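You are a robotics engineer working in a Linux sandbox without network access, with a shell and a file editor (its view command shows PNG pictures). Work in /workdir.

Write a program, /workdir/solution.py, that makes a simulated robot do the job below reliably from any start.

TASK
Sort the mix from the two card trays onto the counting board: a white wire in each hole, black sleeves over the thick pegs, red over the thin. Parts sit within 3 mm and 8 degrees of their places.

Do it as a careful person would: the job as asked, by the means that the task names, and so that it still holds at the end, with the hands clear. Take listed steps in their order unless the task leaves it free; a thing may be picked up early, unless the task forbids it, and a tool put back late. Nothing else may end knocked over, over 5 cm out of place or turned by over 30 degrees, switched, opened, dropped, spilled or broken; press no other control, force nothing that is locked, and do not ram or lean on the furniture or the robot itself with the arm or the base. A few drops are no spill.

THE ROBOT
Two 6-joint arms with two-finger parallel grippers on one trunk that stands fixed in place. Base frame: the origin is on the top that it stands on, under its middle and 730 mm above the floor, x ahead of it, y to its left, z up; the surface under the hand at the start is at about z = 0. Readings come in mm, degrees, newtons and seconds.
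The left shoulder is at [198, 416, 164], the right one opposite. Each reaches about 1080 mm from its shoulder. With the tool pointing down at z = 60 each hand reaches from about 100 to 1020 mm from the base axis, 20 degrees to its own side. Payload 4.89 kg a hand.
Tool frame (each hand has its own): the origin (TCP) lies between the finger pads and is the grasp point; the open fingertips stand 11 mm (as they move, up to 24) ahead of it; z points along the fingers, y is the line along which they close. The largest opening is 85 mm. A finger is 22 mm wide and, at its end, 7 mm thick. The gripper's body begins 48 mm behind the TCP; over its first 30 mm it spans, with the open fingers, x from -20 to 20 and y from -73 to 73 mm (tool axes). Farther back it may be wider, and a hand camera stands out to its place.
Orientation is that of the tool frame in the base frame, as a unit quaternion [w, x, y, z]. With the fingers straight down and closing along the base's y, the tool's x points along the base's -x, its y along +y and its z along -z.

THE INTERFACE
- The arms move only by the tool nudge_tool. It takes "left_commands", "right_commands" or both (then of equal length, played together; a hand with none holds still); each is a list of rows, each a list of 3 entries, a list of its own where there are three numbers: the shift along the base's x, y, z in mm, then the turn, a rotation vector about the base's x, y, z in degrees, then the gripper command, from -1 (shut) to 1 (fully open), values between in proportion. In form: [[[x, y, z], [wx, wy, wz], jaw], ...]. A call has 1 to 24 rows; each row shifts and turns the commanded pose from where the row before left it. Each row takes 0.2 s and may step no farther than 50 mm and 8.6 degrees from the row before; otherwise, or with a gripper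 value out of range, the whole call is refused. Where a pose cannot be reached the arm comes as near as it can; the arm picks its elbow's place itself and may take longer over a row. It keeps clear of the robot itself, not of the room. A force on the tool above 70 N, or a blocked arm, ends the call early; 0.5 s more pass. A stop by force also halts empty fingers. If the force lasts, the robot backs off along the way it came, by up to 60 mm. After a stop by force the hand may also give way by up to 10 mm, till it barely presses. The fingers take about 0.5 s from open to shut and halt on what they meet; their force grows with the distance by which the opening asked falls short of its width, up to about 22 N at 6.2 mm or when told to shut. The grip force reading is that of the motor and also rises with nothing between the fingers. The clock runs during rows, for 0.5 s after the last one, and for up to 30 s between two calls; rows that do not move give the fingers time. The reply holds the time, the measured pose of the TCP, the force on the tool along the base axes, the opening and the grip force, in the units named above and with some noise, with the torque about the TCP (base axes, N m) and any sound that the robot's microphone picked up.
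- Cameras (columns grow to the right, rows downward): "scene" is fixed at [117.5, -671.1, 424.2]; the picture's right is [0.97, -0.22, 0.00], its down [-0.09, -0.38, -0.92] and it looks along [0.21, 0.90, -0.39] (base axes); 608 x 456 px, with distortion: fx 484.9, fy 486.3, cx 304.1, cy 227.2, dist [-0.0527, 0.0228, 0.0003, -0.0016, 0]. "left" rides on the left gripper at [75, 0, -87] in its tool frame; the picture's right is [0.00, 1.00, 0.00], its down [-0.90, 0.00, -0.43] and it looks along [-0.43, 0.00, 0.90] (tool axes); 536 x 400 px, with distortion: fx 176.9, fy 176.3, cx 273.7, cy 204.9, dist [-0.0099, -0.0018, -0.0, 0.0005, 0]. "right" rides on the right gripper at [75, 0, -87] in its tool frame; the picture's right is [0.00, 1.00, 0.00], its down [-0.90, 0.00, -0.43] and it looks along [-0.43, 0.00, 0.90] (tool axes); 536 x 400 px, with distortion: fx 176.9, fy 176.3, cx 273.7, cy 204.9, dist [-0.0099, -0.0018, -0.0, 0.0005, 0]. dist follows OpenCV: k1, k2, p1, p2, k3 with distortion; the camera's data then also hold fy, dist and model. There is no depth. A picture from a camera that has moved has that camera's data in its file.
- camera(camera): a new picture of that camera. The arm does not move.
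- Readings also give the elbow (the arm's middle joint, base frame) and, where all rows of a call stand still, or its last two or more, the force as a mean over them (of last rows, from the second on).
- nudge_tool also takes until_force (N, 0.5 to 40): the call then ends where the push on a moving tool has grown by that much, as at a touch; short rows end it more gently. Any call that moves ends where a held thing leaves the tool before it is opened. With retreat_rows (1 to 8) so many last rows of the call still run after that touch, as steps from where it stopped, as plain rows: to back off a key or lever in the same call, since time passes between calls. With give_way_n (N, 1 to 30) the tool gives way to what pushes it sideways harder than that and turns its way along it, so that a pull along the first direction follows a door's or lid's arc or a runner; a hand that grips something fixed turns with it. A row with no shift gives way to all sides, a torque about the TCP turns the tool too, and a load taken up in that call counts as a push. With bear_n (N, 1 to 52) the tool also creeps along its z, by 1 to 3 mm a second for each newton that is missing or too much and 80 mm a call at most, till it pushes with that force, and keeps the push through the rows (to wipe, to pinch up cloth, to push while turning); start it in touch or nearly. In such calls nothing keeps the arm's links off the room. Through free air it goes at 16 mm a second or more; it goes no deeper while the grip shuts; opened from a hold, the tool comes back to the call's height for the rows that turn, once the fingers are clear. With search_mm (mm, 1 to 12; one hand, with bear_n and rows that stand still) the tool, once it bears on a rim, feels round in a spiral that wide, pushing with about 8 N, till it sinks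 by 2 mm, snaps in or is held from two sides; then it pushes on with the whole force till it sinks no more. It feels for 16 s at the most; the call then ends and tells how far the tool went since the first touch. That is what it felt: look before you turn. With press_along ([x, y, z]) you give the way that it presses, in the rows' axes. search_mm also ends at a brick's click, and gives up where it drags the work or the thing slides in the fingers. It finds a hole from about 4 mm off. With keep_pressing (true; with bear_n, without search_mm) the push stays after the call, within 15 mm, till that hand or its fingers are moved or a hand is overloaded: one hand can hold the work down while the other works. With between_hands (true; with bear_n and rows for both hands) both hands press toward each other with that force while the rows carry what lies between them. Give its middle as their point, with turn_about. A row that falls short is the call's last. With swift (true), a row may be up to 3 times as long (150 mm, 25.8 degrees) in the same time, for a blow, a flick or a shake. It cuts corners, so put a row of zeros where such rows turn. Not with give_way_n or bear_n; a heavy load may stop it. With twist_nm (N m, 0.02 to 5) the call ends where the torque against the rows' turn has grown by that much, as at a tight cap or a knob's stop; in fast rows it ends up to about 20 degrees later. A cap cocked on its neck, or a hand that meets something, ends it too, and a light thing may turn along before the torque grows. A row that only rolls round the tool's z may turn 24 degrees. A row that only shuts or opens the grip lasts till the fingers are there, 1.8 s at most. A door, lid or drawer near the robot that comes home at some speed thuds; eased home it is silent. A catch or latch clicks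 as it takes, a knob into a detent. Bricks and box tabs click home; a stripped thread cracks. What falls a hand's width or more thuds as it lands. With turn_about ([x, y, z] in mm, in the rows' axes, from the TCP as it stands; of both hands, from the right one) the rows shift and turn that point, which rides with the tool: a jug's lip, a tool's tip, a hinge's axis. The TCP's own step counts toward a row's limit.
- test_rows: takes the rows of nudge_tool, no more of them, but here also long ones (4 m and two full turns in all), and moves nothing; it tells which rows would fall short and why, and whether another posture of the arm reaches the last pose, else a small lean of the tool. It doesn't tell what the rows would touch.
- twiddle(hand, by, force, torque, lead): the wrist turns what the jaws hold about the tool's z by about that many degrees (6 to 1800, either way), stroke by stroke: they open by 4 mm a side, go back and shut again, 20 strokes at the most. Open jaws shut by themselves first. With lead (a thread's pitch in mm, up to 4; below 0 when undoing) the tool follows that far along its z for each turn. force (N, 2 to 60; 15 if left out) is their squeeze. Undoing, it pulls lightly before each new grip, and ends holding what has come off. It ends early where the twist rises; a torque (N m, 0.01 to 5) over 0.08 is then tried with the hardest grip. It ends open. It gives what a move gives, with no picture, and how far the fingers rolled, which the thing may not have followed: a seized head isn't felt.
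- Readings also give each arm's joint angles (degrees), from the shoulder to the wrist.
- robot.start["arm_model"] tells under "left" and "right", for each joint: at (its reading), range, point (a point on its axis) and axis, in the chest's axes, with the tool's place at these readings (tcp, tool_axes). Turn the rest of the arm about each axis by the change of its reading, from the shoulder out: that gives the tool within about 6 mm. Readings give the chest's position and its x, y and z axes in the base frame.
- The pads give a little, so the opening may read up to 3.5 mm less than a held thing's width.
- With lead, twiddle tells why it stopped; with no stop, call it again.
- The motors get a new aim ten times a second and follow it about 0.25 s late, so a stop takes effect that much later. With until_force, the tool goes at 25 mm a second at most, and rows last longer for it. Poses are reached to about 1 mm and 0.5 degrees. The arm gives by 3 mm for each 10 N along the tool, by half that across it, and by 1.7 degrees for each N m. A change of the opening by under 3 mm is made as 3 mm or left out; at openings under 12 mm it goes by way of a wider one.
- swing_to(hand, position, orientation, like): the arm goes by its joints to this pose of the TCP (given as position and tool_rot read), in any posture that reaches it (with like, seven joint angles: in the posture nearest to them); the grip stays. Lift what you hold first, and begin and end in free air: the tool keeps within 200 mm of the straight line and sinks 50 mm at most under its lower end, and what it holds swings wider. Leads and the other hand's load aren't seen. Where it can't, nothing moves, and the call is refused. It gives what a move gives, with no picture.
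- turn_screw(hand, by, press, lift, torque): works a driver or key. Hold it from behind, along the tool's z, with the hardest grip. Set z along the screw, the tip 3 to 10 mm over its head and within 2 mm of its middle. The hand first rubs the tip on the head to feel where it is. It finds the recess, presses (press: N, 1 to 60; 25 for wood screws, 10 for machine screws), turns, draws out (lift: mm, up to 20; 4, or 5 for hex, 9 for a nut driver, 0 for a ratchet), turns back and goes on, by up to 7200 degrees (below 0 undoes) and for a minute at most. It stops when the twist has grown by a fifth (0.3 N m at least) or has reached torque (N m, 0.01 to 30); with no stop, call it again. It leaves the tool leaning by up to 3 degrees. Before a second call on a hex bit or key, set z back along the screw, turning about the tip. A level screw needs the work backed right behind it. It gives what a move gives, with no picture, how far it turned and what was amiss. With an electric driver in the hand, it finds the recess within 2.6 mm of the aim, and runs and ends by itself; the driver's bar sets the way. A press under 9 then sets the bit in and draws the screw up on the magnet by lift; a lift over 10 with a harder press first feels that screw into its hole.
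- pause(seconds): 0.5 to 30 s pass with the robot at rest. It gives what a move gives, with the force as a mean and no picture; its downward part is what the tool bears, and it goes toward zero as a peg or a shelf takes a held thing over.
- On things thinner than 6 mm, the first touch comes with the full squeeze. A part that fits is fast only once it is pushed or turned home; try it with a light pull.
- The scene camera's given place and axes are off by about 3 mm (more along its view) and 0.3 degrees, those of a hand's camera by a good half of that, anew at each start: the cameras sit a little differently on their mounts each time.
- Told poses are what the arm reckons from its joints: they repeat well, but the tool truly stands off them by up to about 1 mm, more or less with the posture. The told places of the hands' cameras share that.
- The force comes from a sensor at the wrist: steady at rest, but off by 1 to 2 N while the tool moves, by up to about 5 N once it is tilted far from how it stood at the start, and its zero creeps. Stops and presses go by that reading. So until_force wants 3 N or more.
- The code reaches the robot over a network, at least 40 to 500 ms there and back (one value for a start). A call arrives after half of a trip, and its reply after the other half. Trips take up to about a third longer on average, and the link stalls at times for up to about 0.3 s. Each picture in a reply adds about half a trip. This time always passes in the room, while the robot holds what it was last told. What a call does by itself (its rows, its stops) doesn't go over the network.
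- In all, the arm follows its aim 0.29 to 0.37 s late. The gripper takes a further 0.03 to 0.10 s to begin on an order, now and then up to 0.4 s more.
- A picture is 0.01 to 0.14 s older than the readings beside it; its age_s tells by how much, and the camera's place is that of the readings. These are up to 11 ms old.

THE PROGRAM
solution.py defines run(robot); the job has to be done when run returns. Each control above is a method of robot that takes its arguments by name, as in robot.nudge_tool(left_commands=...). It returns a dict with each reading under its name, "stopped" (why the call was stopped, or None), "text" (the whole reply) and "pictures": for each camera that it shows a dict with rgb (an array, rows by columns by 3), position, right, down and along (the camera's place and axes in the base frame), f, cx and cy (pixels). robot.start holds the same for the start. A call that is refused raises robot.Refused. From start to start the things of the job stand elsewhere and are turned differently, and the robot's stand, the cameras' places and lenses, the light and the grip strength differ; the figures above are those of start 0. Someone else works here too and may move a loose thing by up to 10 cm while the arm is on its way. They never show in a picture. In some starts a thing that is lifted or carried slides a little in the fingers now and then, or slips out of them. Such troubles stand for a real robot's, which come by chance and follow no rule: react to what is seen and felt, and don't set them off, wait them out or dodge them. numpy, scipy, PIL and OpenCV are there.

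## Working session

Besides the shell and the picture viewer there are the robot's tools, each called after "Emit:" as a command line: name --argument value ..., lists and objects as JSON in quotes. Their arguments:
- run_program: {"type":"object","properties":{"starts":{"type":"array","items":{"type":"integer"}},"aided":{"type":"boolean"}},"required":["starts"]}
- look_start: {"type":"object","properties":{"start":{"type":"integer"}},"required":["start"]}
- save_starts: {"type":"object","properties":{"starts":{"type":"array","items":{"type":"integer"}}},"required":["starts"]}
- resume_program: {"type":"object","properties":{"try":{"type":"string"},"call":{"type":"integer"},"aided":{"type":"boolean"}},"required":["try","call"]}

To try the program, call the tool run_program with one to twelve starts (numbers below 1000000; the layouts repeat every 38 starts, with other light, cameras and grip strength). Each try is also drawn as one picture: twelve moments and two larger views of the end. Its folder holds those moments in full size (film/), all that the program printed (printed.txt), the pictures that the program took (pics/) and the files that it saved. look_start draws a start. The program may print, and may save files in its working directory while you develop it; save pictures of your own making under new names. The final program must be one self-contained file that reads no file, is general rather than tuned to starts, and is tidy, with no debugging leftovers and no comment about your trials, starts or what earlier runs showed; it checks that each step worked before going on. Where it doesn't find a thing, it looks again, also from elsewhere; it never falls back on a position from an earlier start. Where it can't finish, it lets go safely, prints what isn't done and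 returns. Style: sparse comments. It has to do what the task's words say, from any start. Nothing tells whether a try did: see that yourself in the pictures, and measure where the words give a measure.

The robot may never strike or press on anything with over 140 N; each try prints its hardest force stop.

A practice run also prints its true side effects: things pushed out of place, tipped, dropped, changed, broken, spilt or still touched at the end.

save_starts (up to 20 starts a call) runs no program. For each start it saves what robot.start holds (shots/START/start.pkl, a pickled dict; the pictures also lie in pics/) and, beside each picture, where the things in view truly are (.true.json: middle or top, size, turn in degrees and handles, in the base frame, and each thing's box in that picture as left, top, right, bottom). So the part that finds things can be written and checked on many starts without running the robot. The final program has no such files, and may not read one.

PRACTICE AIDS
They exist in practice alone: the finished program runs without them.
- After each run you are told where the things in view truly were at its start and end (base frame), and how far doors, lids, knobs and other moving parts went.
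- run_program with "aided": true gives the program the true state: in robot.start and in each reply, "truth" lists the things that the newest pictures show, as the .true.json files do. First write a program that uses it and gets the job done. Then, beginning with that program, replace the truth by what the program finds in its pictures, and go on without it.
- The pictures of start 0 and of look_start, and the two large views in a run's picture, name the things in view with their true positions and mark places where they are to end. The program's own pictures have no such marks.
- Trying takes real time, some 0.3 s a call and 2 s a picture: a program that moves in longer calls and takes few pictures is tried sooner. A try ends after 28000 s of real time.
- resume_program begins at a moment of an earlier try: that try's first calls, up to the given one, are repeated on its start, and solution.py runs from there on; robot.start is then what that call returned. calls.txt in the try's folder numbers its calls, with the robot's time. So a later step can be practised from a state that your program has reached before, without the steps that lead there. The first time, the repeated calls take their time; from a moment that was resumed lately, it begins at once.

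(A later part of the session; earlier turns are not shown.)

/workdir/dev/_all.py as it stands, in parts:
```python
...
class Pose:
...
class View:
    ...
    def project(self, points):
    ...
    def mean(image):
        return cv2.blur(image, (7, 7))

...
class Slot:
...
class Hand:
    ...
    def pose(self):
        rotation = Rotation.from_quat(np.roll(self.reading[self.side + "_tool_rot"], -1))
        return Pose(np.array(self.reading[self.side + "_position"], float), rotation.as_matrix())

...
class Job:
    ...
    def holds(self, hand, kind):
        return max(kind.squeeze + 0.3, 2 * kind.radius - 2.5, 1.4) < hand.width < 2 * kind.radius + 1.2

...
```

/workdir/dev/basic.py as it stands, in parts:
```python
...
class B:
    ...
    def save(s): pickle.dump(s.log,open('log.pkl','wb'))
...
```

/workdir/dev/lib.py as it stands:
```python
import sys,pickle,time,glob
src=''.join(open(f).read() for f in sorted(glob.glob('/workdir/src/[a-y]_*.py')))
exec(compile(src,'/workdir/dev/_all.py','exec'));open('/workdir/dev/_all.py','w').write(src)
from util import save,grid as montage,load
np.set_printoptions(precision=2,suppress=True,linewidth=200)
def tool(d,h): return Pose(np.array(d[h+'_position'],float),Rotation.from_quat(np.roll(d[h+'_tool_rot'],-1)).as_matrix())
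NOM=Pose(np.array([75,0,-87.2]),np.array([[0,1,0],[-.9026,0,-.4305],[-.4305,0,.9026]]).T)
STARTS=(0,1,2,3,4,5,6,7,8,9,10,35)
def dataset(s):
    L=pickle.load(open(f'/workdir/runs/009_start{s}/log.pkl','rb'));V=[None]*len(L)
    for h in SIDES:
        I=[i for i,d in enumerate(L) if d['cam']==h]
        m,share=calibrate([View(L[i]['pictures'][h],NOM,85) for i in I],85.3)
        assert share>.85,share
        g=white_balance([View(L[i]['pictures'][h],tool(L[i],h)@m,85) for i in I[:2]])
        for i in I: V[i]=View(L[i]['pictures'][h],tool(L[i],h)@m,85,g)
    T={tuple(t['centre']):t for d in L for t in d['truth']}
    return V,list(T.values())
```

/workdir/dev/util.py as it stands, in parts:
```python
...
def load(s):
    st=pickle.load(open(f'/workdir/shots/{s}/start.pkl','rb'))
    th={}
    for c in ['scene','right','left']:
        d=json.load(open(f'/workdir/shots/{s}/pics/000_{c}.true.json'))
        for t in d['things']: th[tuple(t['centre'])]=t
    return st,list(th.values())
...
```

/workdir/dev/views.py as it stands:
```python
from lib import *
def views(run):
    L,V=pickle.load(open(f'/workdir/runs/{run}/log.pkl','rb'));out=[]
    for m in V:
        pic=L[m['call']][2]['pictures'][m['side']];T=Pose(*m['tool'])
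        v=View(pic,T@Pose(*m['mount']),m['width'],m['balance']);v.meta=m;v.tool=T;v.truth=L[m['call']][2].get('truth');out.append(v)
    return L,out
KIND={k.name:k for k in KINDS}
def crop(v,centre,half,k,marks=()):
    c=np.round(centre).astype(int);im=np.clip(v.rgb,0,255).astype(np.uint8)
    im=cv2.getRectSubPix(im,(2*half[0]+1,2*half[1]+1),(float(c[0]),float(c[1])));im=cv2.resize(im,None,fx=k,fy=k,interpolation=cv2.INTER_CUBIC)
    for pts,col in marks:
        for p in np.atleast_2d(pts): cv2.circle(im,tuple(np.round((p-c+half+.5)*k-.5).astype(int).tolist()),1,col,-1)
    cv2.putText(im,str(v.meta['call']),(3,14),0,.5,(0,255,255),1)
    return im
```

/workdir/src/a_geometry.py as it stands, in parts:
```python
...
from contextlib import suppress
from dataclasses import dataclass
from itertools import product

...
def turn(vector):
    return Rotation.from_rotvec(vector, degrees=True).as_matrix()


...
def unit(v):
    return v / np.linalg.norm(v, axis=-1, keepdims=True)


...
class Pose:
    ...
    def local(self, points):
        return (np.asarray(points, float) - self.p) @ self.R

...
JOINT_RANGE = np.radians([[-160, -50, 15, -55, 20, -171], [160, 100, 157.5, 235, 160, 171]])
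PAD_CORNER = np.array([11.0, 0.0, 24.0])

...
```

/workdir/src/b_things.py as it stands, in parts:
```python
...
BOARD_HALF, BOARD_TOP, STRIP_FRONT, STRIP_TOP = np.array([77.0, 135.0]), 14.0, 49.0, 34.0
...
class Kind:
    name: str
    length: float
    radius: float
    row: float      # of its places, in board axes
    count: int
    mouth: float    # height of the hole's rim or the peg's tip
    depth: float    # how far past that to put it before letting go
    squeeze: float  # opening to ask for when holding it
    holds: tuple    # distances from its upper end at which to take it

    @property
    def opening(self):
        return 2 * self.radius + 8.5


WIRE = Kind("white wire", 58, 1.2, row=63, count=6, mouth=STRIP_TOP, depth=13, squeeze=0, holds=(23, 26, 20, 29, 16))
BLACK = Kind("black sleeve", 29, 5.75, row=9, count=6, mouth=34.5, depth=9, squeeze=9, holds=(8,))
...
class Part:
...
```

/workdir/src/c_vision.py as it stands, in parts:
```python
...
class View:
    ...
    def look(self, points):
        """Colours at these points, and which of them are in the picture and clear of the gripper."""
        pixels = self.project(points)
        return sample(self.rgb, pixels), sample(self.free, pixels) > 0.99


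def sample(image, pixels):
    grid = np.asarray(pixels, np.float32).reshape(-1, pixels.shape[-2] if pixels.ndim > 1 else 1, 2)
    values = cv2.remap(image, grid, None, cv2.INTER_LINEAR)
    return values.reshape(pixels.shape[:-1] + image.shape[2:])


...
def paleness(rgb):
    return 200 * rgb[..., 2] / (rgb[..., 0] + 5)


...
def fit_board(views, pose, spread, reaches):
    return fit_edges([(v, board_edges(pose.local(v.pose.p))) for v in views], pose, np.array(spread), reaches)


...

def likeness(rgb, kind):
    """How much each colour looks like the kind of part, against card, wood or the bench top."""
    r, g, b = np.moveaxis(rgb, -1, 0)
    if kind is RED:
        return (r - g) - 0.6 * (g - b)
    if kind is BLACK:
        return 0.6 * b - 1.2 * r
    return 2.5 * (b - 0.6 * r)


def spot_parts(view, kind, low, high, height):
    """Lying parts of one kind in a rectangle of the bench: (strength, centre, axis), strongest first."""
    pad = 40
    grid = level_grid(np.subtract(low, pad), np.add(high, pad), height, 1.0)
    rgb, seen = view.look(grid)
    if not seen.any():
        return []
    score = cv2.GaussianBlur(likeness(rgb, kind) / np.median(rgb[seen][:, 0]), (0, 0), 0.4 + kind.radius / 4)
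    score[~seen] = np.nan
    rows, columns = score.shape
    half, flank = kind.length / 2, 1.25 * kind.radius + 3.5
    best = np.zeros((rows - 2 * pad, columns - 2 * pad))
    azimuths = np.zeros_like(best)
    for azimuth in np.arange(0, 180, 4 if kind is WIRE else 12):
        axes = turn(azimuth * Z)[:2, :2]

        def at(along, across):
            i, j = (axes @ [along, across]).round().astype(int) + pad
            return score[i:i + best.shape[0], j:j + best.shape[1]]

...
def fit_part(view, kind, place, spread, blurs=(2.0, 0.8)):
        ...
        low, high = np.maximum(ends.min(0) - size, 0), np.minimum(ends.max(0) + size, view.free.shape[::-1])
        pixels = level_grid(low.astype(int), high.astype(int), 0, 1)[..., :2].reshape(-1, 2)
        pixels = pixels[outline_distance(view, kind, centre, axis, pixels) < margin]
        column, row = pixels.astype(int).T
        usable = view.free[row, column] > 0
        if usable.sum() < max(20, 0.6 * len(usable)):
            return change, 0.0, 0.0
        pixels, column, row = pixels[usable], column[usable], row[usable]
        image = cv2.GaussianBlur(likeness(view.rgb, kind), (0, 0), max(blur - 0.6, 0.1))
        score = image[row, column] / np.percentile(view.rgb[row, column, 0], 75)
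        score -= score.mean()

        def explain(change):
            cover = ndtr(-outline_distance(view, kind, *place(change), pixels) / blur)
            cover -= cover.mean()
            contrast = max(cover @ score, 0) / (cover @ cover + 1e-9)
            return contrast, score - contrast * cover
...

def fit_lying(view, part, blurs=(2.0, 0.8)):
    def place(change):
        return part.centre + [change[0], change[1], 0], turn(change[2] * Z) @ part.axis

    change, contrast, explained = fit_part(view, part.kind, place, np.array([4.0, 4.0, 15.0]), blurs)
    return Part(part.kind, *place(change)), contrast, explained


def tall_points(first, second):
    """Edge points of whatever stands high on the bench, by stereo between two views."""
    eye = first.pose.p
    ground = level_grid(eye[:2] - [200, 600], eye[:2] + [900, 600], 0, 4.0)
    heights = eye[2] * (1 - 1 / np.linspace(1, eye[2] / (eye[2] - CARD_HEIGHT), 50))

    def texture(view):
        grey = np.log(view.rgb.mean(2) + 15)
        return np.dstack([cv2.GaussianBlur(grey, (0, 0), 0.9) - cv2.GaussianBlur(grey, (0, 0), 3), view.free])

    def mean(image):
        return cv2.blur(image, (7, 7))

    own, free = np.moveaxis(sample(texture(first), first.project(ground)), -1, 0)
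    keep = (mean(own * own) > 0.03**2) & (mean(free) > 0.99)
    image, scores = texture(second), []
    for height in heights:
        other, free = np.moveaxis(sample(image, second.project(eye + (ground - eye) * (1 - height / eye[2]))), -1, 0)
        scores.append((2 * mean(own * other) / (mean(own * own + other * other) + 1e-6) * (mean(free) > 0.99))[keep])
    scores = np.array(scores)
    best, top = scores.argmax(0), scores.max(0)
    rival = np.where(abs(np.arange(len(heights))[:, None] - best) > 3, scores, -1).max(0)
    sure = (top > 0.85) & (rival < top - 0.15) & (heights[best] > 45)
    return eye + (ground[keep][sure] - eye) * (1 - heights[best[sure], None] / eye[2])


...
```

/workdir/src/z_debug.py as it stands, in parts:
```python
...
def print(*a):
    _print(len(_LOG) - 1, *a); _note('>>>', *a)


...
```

View /workdir/v/prof_b.png

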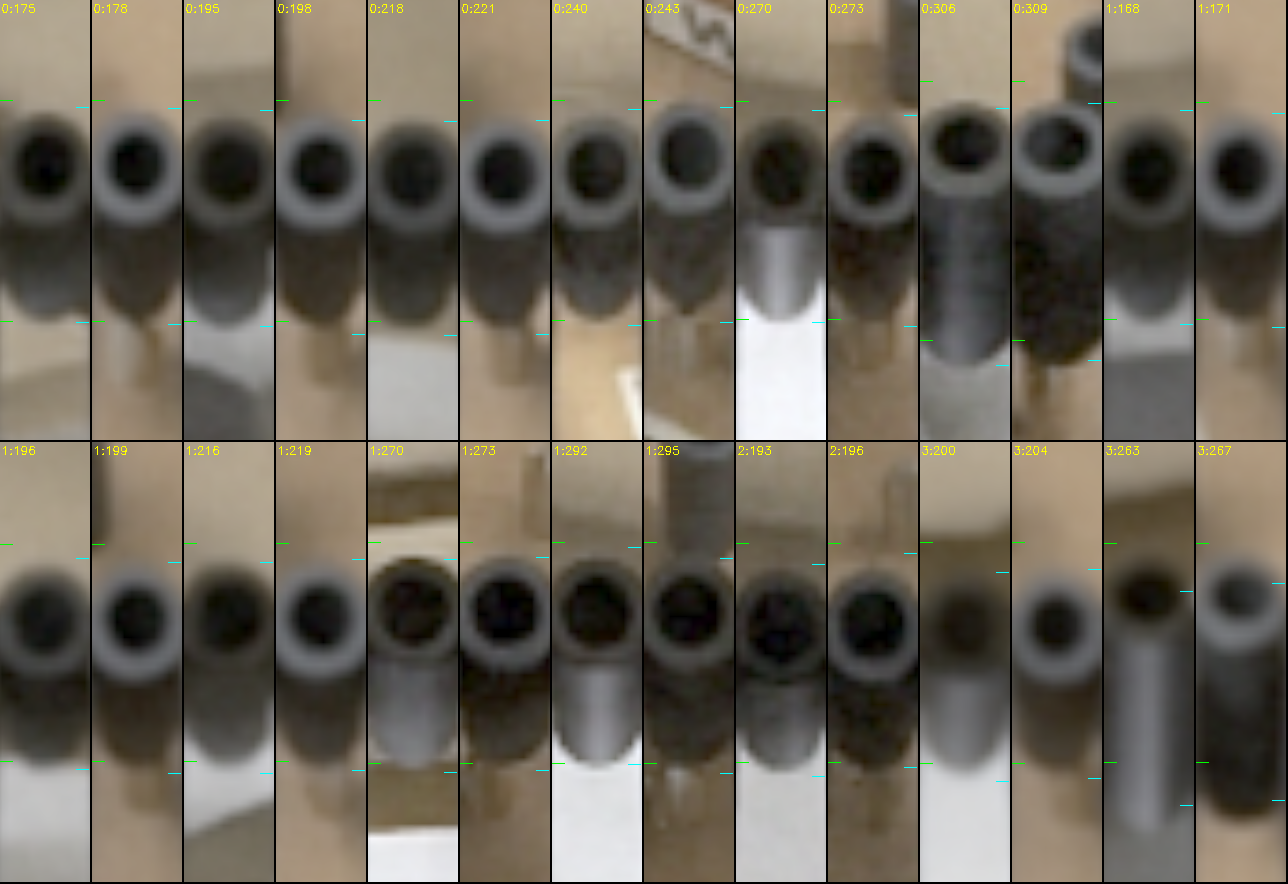

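View /workdir/v/prof_r.png

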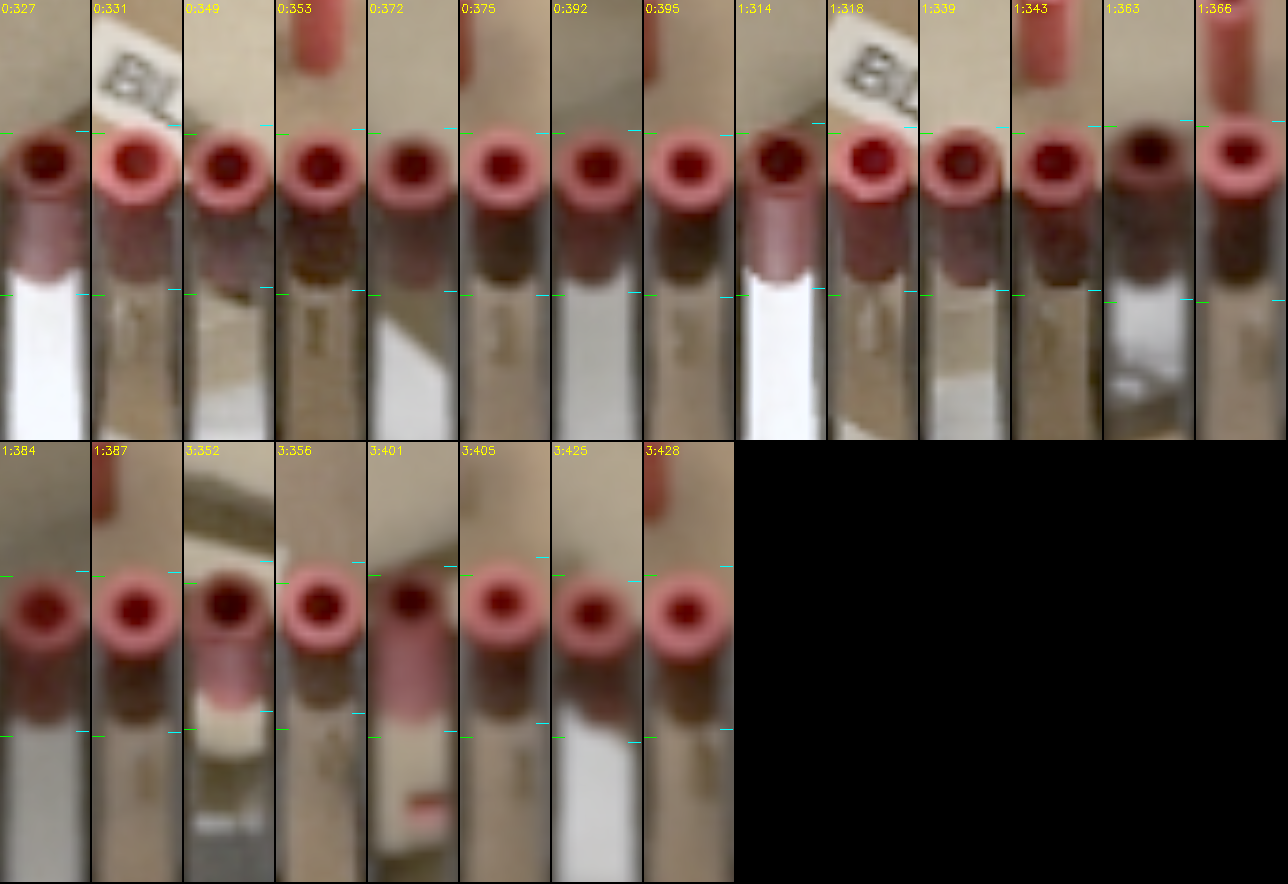

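View /workdir/v/prof.png

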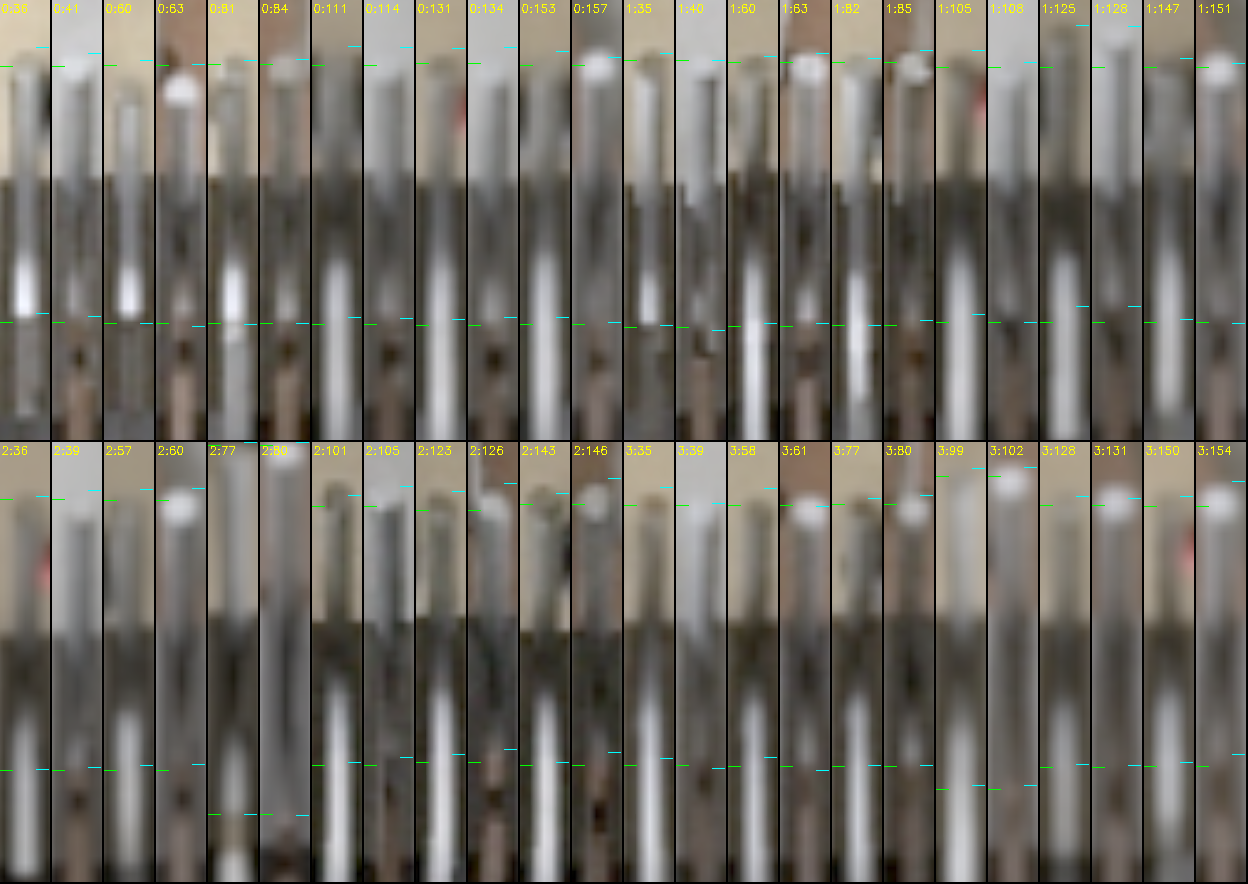

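```bash
cd /workdir/dev; cat > t13.py <<'E'
from views import *
ims=[]
for s in (0,3):
    L,V=views(f'017_start{s}')
    for v in V:
        m=v.meta
        if not m['held'] and m['fn']=='place':
            K=KIND[m['slot'][0]];B=Pose(*m['board']);y=m['slot'][1]
            pts=B([[K.row,y,h] for h in (max(14,K.mouth if K is WIRE else 14),14+K.length)])
            px=v.project(pts)
            ims.append(crop(v,px.mean(0),(26,30),4,[(px,(0,255,0))]))
save('seat',montage(ims[:16]+ims[16:18]+ims[-6:],6))
E
python t13.py
```

```text
(no output)
```

View /workdir/v/seat.png

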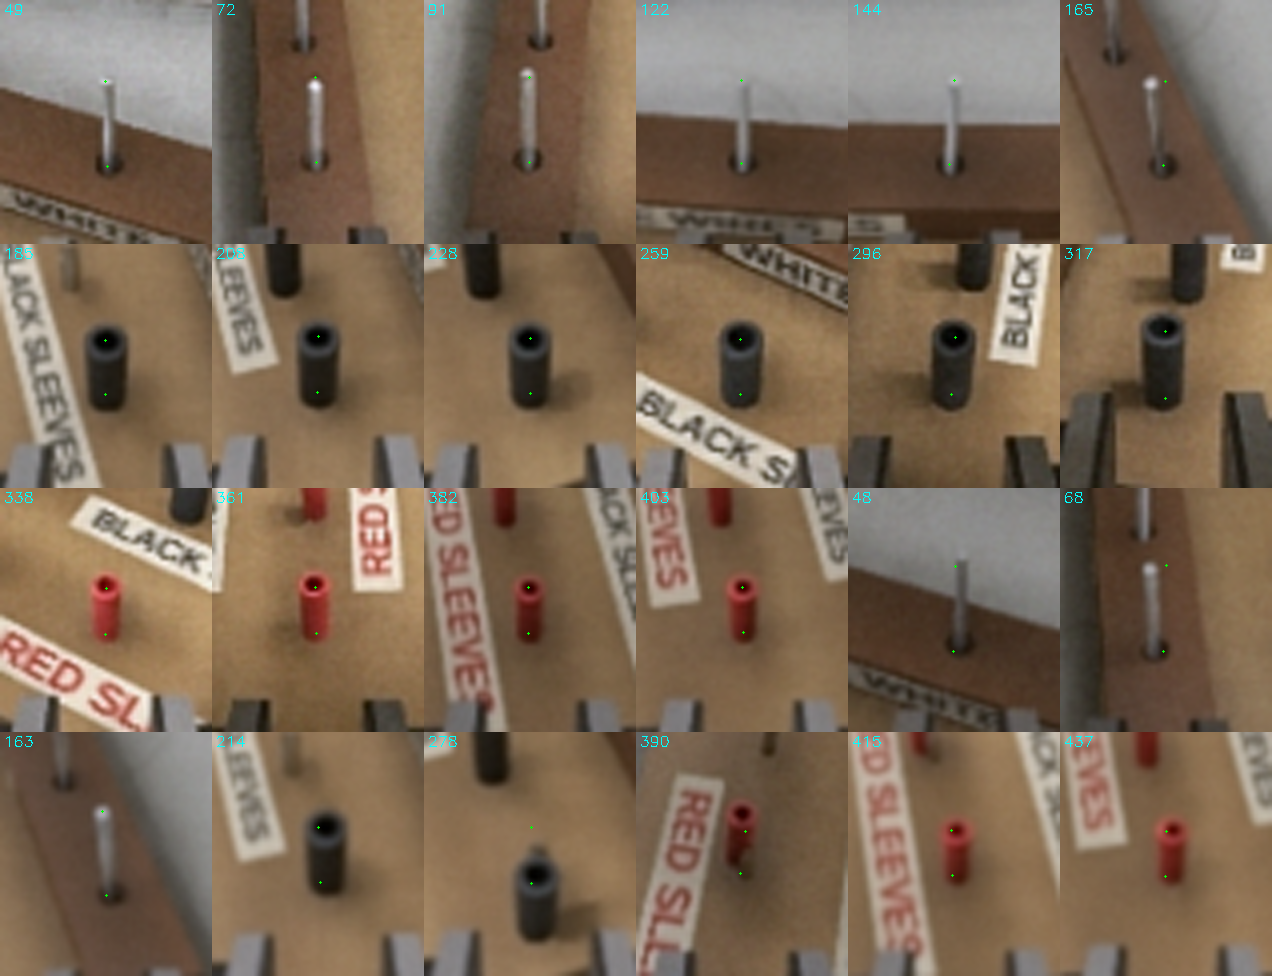

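```bash
cd /workdir; cp -r src dev/src_017; python - <<'E'
import re
def sub(path, old, new, count=1):
    s=open(path).read(); assert old in s, (path, old); open(path,'w').write(s.replace(old,new,count))

# things
p='src/b_things.py'
sub(p,'''    radius: float
    row: float ''','''    radius: float
    tint: tuple     # colour weights under which it stands out from card and wood
    row: float ''')
s=open(p).read()
a=s.index('WIRE = Kind'); b=s.index('KINDS =')
s=s[:a]+'''WIRE = Kind("white wire", 58, 1.2, (-1.5, 0, 2.5), row=63, count=6, mouth=STRIP_TOP, depth=13,
            squeeze=0, holds=(23, 26, 20, 29, 16))
BLACK = Kind("black sleeve", 29, 5.75, (-1.2, 0, 0.6), row=9, count=6, mouth=34.5, depth=9, squeeze=10, holds=(9,))
RED = Kind("red sleeve", 23, 3.75, (1, -1.6, 0.6), row=-41, count=4, mouth=30, depth=9, squeeze=0, holds=(5,))
'''+s[b:]
s+='''
    @property
    def standing(self):
        return abs(self.axis[2]) > 0.9
'''
open(p,'w').write(s)
sub('src/a_geometry.py','PAD_CORNER = np.array([11.0, 0.0, 24.0])','PAD_CORNERS = np.array([[11.0, 0, 24], [-11, 0, 24], [-11, 0, -13]])')
sub('src/a_geometry.py','from dataclasses import dataclass\nfrom itertools import product','from dataclasses import dataclass, replace\nfrom itertools import islice, product')

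# vision
p='src/c_vision.py'
s=open(p).read()
a=s.index('def likeness'); b=s.index('def spot_parts')
s=s[:a]+s[b:]
s=s.replace('likeness(rgb, kind) /','rgb @ np.float32(kind.tint) /').replace('likeness(view.rgb, kind)','view.rgb @ np.float32(kind.tint)')
s=s.replace('def fit_lying(','def fit_loose(')
s=s.replace('def tall_points','''def gauge(view, load):
    """A held sleeve as a view in tool axes shows it, from its bore and its lower end; None if they don't show."""
    eye, kind, step = view.pose.p * [1, 0, 1], load.kind, 0.05
    pinch = load.centre + (kind.holds[0] - 2 - kind.length / 2) * load.axis

    def moved(change):
        rotation = turn(change[2] * Y)
        shift = change[0] * load.axis + change[1] * np.cross(Y, load.axis)
        return Part(kind, pinch + rotation @ (load.centre - pinch) + shift, rotation @ load.axis)

    def sights(part):
        rim = kind.radius * np.cross(Y, part.axis)
        rays = np.array([2 * part.centre - part.tip, part.tip + rim, part.tip - rim]) - eye
        angles = np.degrees(np.arctan2(-rays[:, 0], rays[:, 2]))
        return np.array([angles[0], angles[1:].max()])

    def around(centre, offset):
        return np.interp(centre + offset, angles, profile)

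    angles = np.arange(15, 58, step)
    rays = turn(-angles[:, None] * Y)[:, :, 2]
    points = eye + 120 * rays[:, None] + np.linspace(-0.3, 0.3, 5)[:, None] * kind.radius * Y
    profile = ndimage.gaussian_filter1d(np.log(sample(view.rgb, view.project(points)).mean((1, 2)) + 15), 0.2 / step)
    offsets = np.arange(-4, 4, step)
    bores, ends = sights(load)[:, None] + offsets
    ring = np.array([around(bores, side * 0.38 * kind.radius) for side in (-1, 1)])
    darkness = (ring.min(0) + ring.mean(0)) / 2 - around(bores, 0)
    rise = around(ends, 0.5) - around(ends, -0.5)
    bore, end = ((score - 0.02 * offsets**2).argmax() for score in (darkness, rise))
    gauge.debug = darkness[bore], rise[end], offsets[bore], offsets[end]
    if darkness[bore] < 0.25 or rise[end] < 0.12:
        return None
    seen, spread = np.array([bores[bore], ends[end]]), np.array([2.0, 0.8, 4.0])
    return moved(least_squares(lambda c: np.r_[(sights(moved(c)) - seen) / 0.15, c / spread], np.zeros(3)).x)


def wire_shows(view, board, slot):
    """Whether a wire stands out of this hole."""
    mouth = board(slot.at(STRIP_TOP))
    across = unit(np.cross(Z, mouth - view.pose.p))
    offsets, slants = np.meshgrid(np.arange(-2, 2.1, 0.5), np.arange(-0.12, 0.13, 0.03))
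    heights = np.array([5, 8, 11, 14, 17])[:, None, None]
    line = mouth + heights[..., None] * Z + (offsets + heights * slants)[..., None] * across
    pale = [paleness(view.look(line + side * 4 * across)[0]) for side in (0, -1, 1)]
    wire_shows.debug = np.sort(pale[0] - (pale[1] + pale[2]) / 2, axis=0)[:3].mean(0).max()
    return wire_shows.debug > 12


def tall_points''')
open(p,'w').write(s)
E
cat > dev/t14.py <<'E'
from views import *
for s in range(4):
    L,V=views(f'017_start{s}')
    for v in V:
        m=v.meta
        if m['held'] and m['fn']=='place' and m['load'][0][0]!='w':
            k,c,a=m['load'];K=KIND[k];P=v.tool;ld=Part(K,c,a)
            v.pose=Pose(*m['mount'])
            g=gauge(v,ld)
            tr=min(v.truth,key=lambda q:np.linalg.norm(np.array(q['centre'])-P(c)));ct=P.local(tr['centre']);n=np.cross(Y,a)
            f=lambda d:np.array([d@a,d@n])
            print(s,m['call'],k[0],np.array(gauge.debug),'truth',f(ct-c),min(tr['tilt'],180-tr['tilt']),'gauge',g and (f(g.centre-c),round(np.degrees(np.arcsin(g.axis@n)),1),'tip',f(g.tip-ld.tip)))
out=[]
for s in range(4):
    L,V=views(f'017_start{s}')
    for v in V:
        m=v.meta
        if not m['held'] and m['fn']=='place':
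            B=Pose(*m['board']);B,sh=fit_board([v],B,[2,2,2,.3,.3,.3],(4,2,1.5))
            K=KIND[m['slot'][0]];sl=Slot(K,m['slot'][1])
            if K is WIRE:
                o=[]
                for y in (-105,-63,-21,21,63,105):
                    wire_shows(v,B,Slot(K,y));there=any(np.linalg.norm(np.array(t['centre'])-B([63,y,43]))<6 for t in v.truth)
                    o.append(f"{'*' if y==sl.y else ''}{'T' if there else 'f'}{wire_shows.debug:.0f}")
                print(s,m['call'],f'{sh:.2f}',*o)
            else:
                p=Part(K,B(sl.at(14+K.length/2)),-Z);q,con,ex=fit_loose(v,p)
                print(s,m['call'],K.name[0],f'{sh:.2f}',(q.centre-p.centre)[:2],f'{con:.2f} {ex:.2f}')
E
cd dev; python t14.py
```

```text
0 178 b [ 1.48  0.81 -0.   -0.25] truth [1.97 0.28] 1 gauge (array([-0.17,  0.28]), np.float64(1.4), 'tip', array([-0.18,  0.62]))
0 198 b [ 1.35  0.72  0.15 -0.  ] truth [ 2.85 -0.59] 0 gauge (array([ 0.33, -0.03]), np.float64(0.6), 'tip', array([0.32, 0.12]))
0 221 b [1.36 0.67 0.45 0.15] truth [ 2.9 -0.6] 1 gauge (array([ 1.08, -0.25]), np.float64(0.9), 'tip', array([ 1.08, -0.01]))
0 243 b [ 1.13  0.54 -0.35 -0.6 ] truth [2.56 0.65] 1 gauge (array([-1.14,  0.7 ]), np.float64(1.9), 'tip', array([-1.15,  1.19]))
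0 273 b [ 1.12  0.47  0.25 -0.25] truth [3.7  0.48] 1 gauge (array([0.35, 0.22]), np.float64(2.3), 'tip', array([0.34, 0.8 ]))
0 309 b [1.12 1.07 0.2  0.95] truth [ 1.15 -1.69] 5 gauge (array([ 0.95, -1.02]), np.float64(-4.9), 'tip', array([ 0.9 , -2.26]))
0 331 r [ 1.07  0.6  -0.5  -0.5 ] truth [-0.79  0.4 ] 1 gauge (array([-1.38,  0.61]), np.float64(0.8), 'tip', array([-1.38,  0.77]))
0 353 r [ 1.11  1.01 -0.35 -0.35] truth [-0.75  0.15] 0 gauge (array([-0.97,  0.43]), np.float64(0.6), 'tip', array([-0.97,  0.55]))
0 375 r [ 0.99  1.15 -0.3  -0.4 ] truth [-0.72 -0.33] 1 gauge (array([-0.89,  0.5 ]), np.float64(1.2), 'tip', array([-0.89,  0.73]))
0 395 r [ 1.02  1.05 -0.3  -0.45] truth [-0.49 -0.41] 1 gauge (array([-0.91,  0.56]), np.float64(1.5), 'tip', array([-0.91,  0.86]))
1 171 b [ 1.41  0.87  0.25 -0.15] truth [ 1.86 -0.27] 1 gauge (array([0.43, 0.11]), np.float64(1.8), 'tip', array([0.42, 0.57]))
1 199 b [1.38 0.75 0.5  0.05] truth [ 2.79 -0.48] 1 gauge (array([ 1.1 , -0.16]), np.float64(1.7), 'tip', array([1.09, 0.26]))
1 219 b [ 1.38  0.78  0.45 -0.  ] truth [3.12 0.02] 1 gauge (array([ 0.95, -0.09]), np.float64(1.7), 'tip', array([0.95, 0.35]))
1 273 b [ 1.23  0.62  0.1  -0.1 ] truth [3.19 0.17] 0 gauge (array([0.15, 0.09]), np.float64(0.9), 'tip', array([0.15, 0.33]))
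1 295 b [ 0.96  0.85  0.35 -0.  ] truth [ 2.13 -0.52] 1 gauge (array([ 0.75, -0.06]), np.float64(1.4), 'tip', array([0.75, 0.28]))
1 318 r [ 1.13  0.67 -0.6  -0.45] truth [-1.24 -0.01] 1 gauge (array([-1.65,  0.55]), np.float64(0.0), 'tip', array([-1.65,  0.56]))
1 343 r [ 0.98  0.96 -0.45 -0.25] truth [-1.75 -0.12] 3 gauge (array([-1.21,  0.31]), np.float64(-0.5), 'tip', array([-1.21,  0.21]))
1 366 r [ 0.99  1.21 -0.35 -0.65] truth [-1.52 -0.48] 1 gauge (array([-1.1 ,  0.74]), np.float64(2.6), 'tip', array([-1.11,  1.26]))
1 387 r [ 1.02  0.96 -0.2  -0.45] truth [0.04 0.47] 1 gauge (array([-0.65,  0.56]), np.float64(1.9), 'tip', array([-0.66,  0.95]))
2 196 b [1.08 0.68 0.8  0.1 ] truth [2.72 0.3 ] 2 gauge (array([ 1.72, -0.27]), np.float64(2.5), 'tip', array([1.71, 0.36]))
3 204 b [1.18 0.67 0.8  0.2 ] truth [ 5.35 -0.06] 1 gauge (array([ 1.85, -0.37]), np.float64(2.0), 'tip', array([1.84, 0.14]))
3 267 b [ 0.9   1.3  -0.5   2.35] truth [-0.78 -4.47] 19 gauge (array([-0.19, -2.77]), np.float64(-15.6), 'tip', array([-0.72, -6.67]))
3 356 r [ 1.24  0.76 -0.8  -0.85] truth [-2.66  0.99] 1 gauge (array([-2.15,  1.19]), np.float64(1.6), 'tip', array([-2.15,  1.51]))
3 405 r [ 0.8   0.87 -0.55 -0.7 ] truth [-2.58  0.62] 1 gauge (array([-1.61,  0.86]), np.float64(1.9), 'tip', array([-1.61,  1.24]))
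3 428 r [ 0.85  0.79 -0.05 -0.55] truth [-0.85  0.57] 2 gauge (array([-0.33,  0.67]), np.float64(3.3), 'tip', array([-0.35,  1.33]))
0 49 0.84 f-1 f4 f4 *T83 f1 f-1
0 72 0.76 f2 f-0 f2 T69 *T65 f5
0 91 0.84 f-1 f4 f2 T81 T66 *T60
0 122 0.81 f-1 f-0 *T83 T74 T66 T47
0 144 0.80 f0 *T81 T74 T62 T58 T49
0 165 0.75 *T26 T32 T28 T24 T12 T7
0 185 b 0.74 [-0.04 -1.11] 0.61 0.93
0 208 b 0.72 [-0.27 -0.6 ] 0.59 0.92
0 228 b 0.72 [-0.11  0.12] 0.57 0.88
0 259 b 0.84 [-0.38 -0.51] 0.62 0.93
0 296 b 0.87 [0.35 1.91] 0.62 0.88
0 317 b 0.90 [0. 0.] 0.00 0.00
0 338 r 0.92 [-0.19  0.02] 0.49 0.95
0 361 r 0.93 [-0.24 -0.38] 0.49 0.94
0 382 r 0.83 [-0.22  0.8 ] 0.41 0.89
0 403 r 0.80 [-0.77  1.01] 0.45 0.88
1 50 0.97 f0 f1 f5 *T93 f-2 f-2
1 73 0.82 f1 f3 f1 T77 *T66 f1
1 95 0.89 f1 f3 f5 T76 T48 *T61
1 116 0.88 f-0 f-1 *T84 T74 T62 T43
1 138 0.85 f-2 *T68 T73 T65 T44 T44
1 158 0.75 *T52 T35 T27 T24 T7 T16
1 186 b 0.74 [ 0.37 -1.28] 0.60 0.92
1 206 b 0.72 [ 0.09 -0.5 ] 0.59 0.92
1 229 b 0.69 [-0.52 -0.29] 0.60 0.91
1 282 b 0.86 [0.1 1.1] 0.63 0.89
1 304 b 0.87 [0.34 1.35] 0.63 0.88
1 328 r 0.96 [0.27 0.89] 0.49 0.93
1 352 r 0.91 [-0.38 -0.78] 0.50 0.93
1 374 r 0.79 [-0.5   0.75] 0.39 0.92
1 395 r 0.77 [-0.25  0.49] 0.44 0.90
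2 47 0.89 f-3 f-1 *T78 f-3 f-5 f-2
2 68 0.86 f24 *T23 T36 f1 f1 f1
2 90 0.66 *T19 T13 T11 f17 f1 f1
2 113 0.97 T88 T85 T94 *T84 f-2 f-2
2 134 0.80 T54 T68 T64 T68 *T66 f0
2 155 0.87 T32 T61 T67 T44 T73 *T62
2 203 b 0.85 [0.23 1.17] 0.66 0.89
3 48 0.96 f-3 f2 f3 *T65 f-3 f-3
3 68 0.76 f0 f1 f2 T82 *T59 f1
3 89 0.79 f2 f1 f8 T78 T59 *T50
3 119 0.74 f11 f22 *T28 T26 T34 T13
3 140 0.72 f25 *T30 T36 T19 T19 T10
3 163 0.72 *T41 T38 T26 T18 T2 T7
3 214 b 0.71 [ 0.16 -0.42] 0.57 0.91
3 278 b 0.71 [ -5.32 -13.5 ] 0.00 0.00
3 390 r 0.89 [-3.3   6.55] 0.34 0.81
3 415 r 0.78 [-0.76  1.34] 0.41 0.86
3 437 r 0.80 [-0.61  1.51] 0.43 0.90
```

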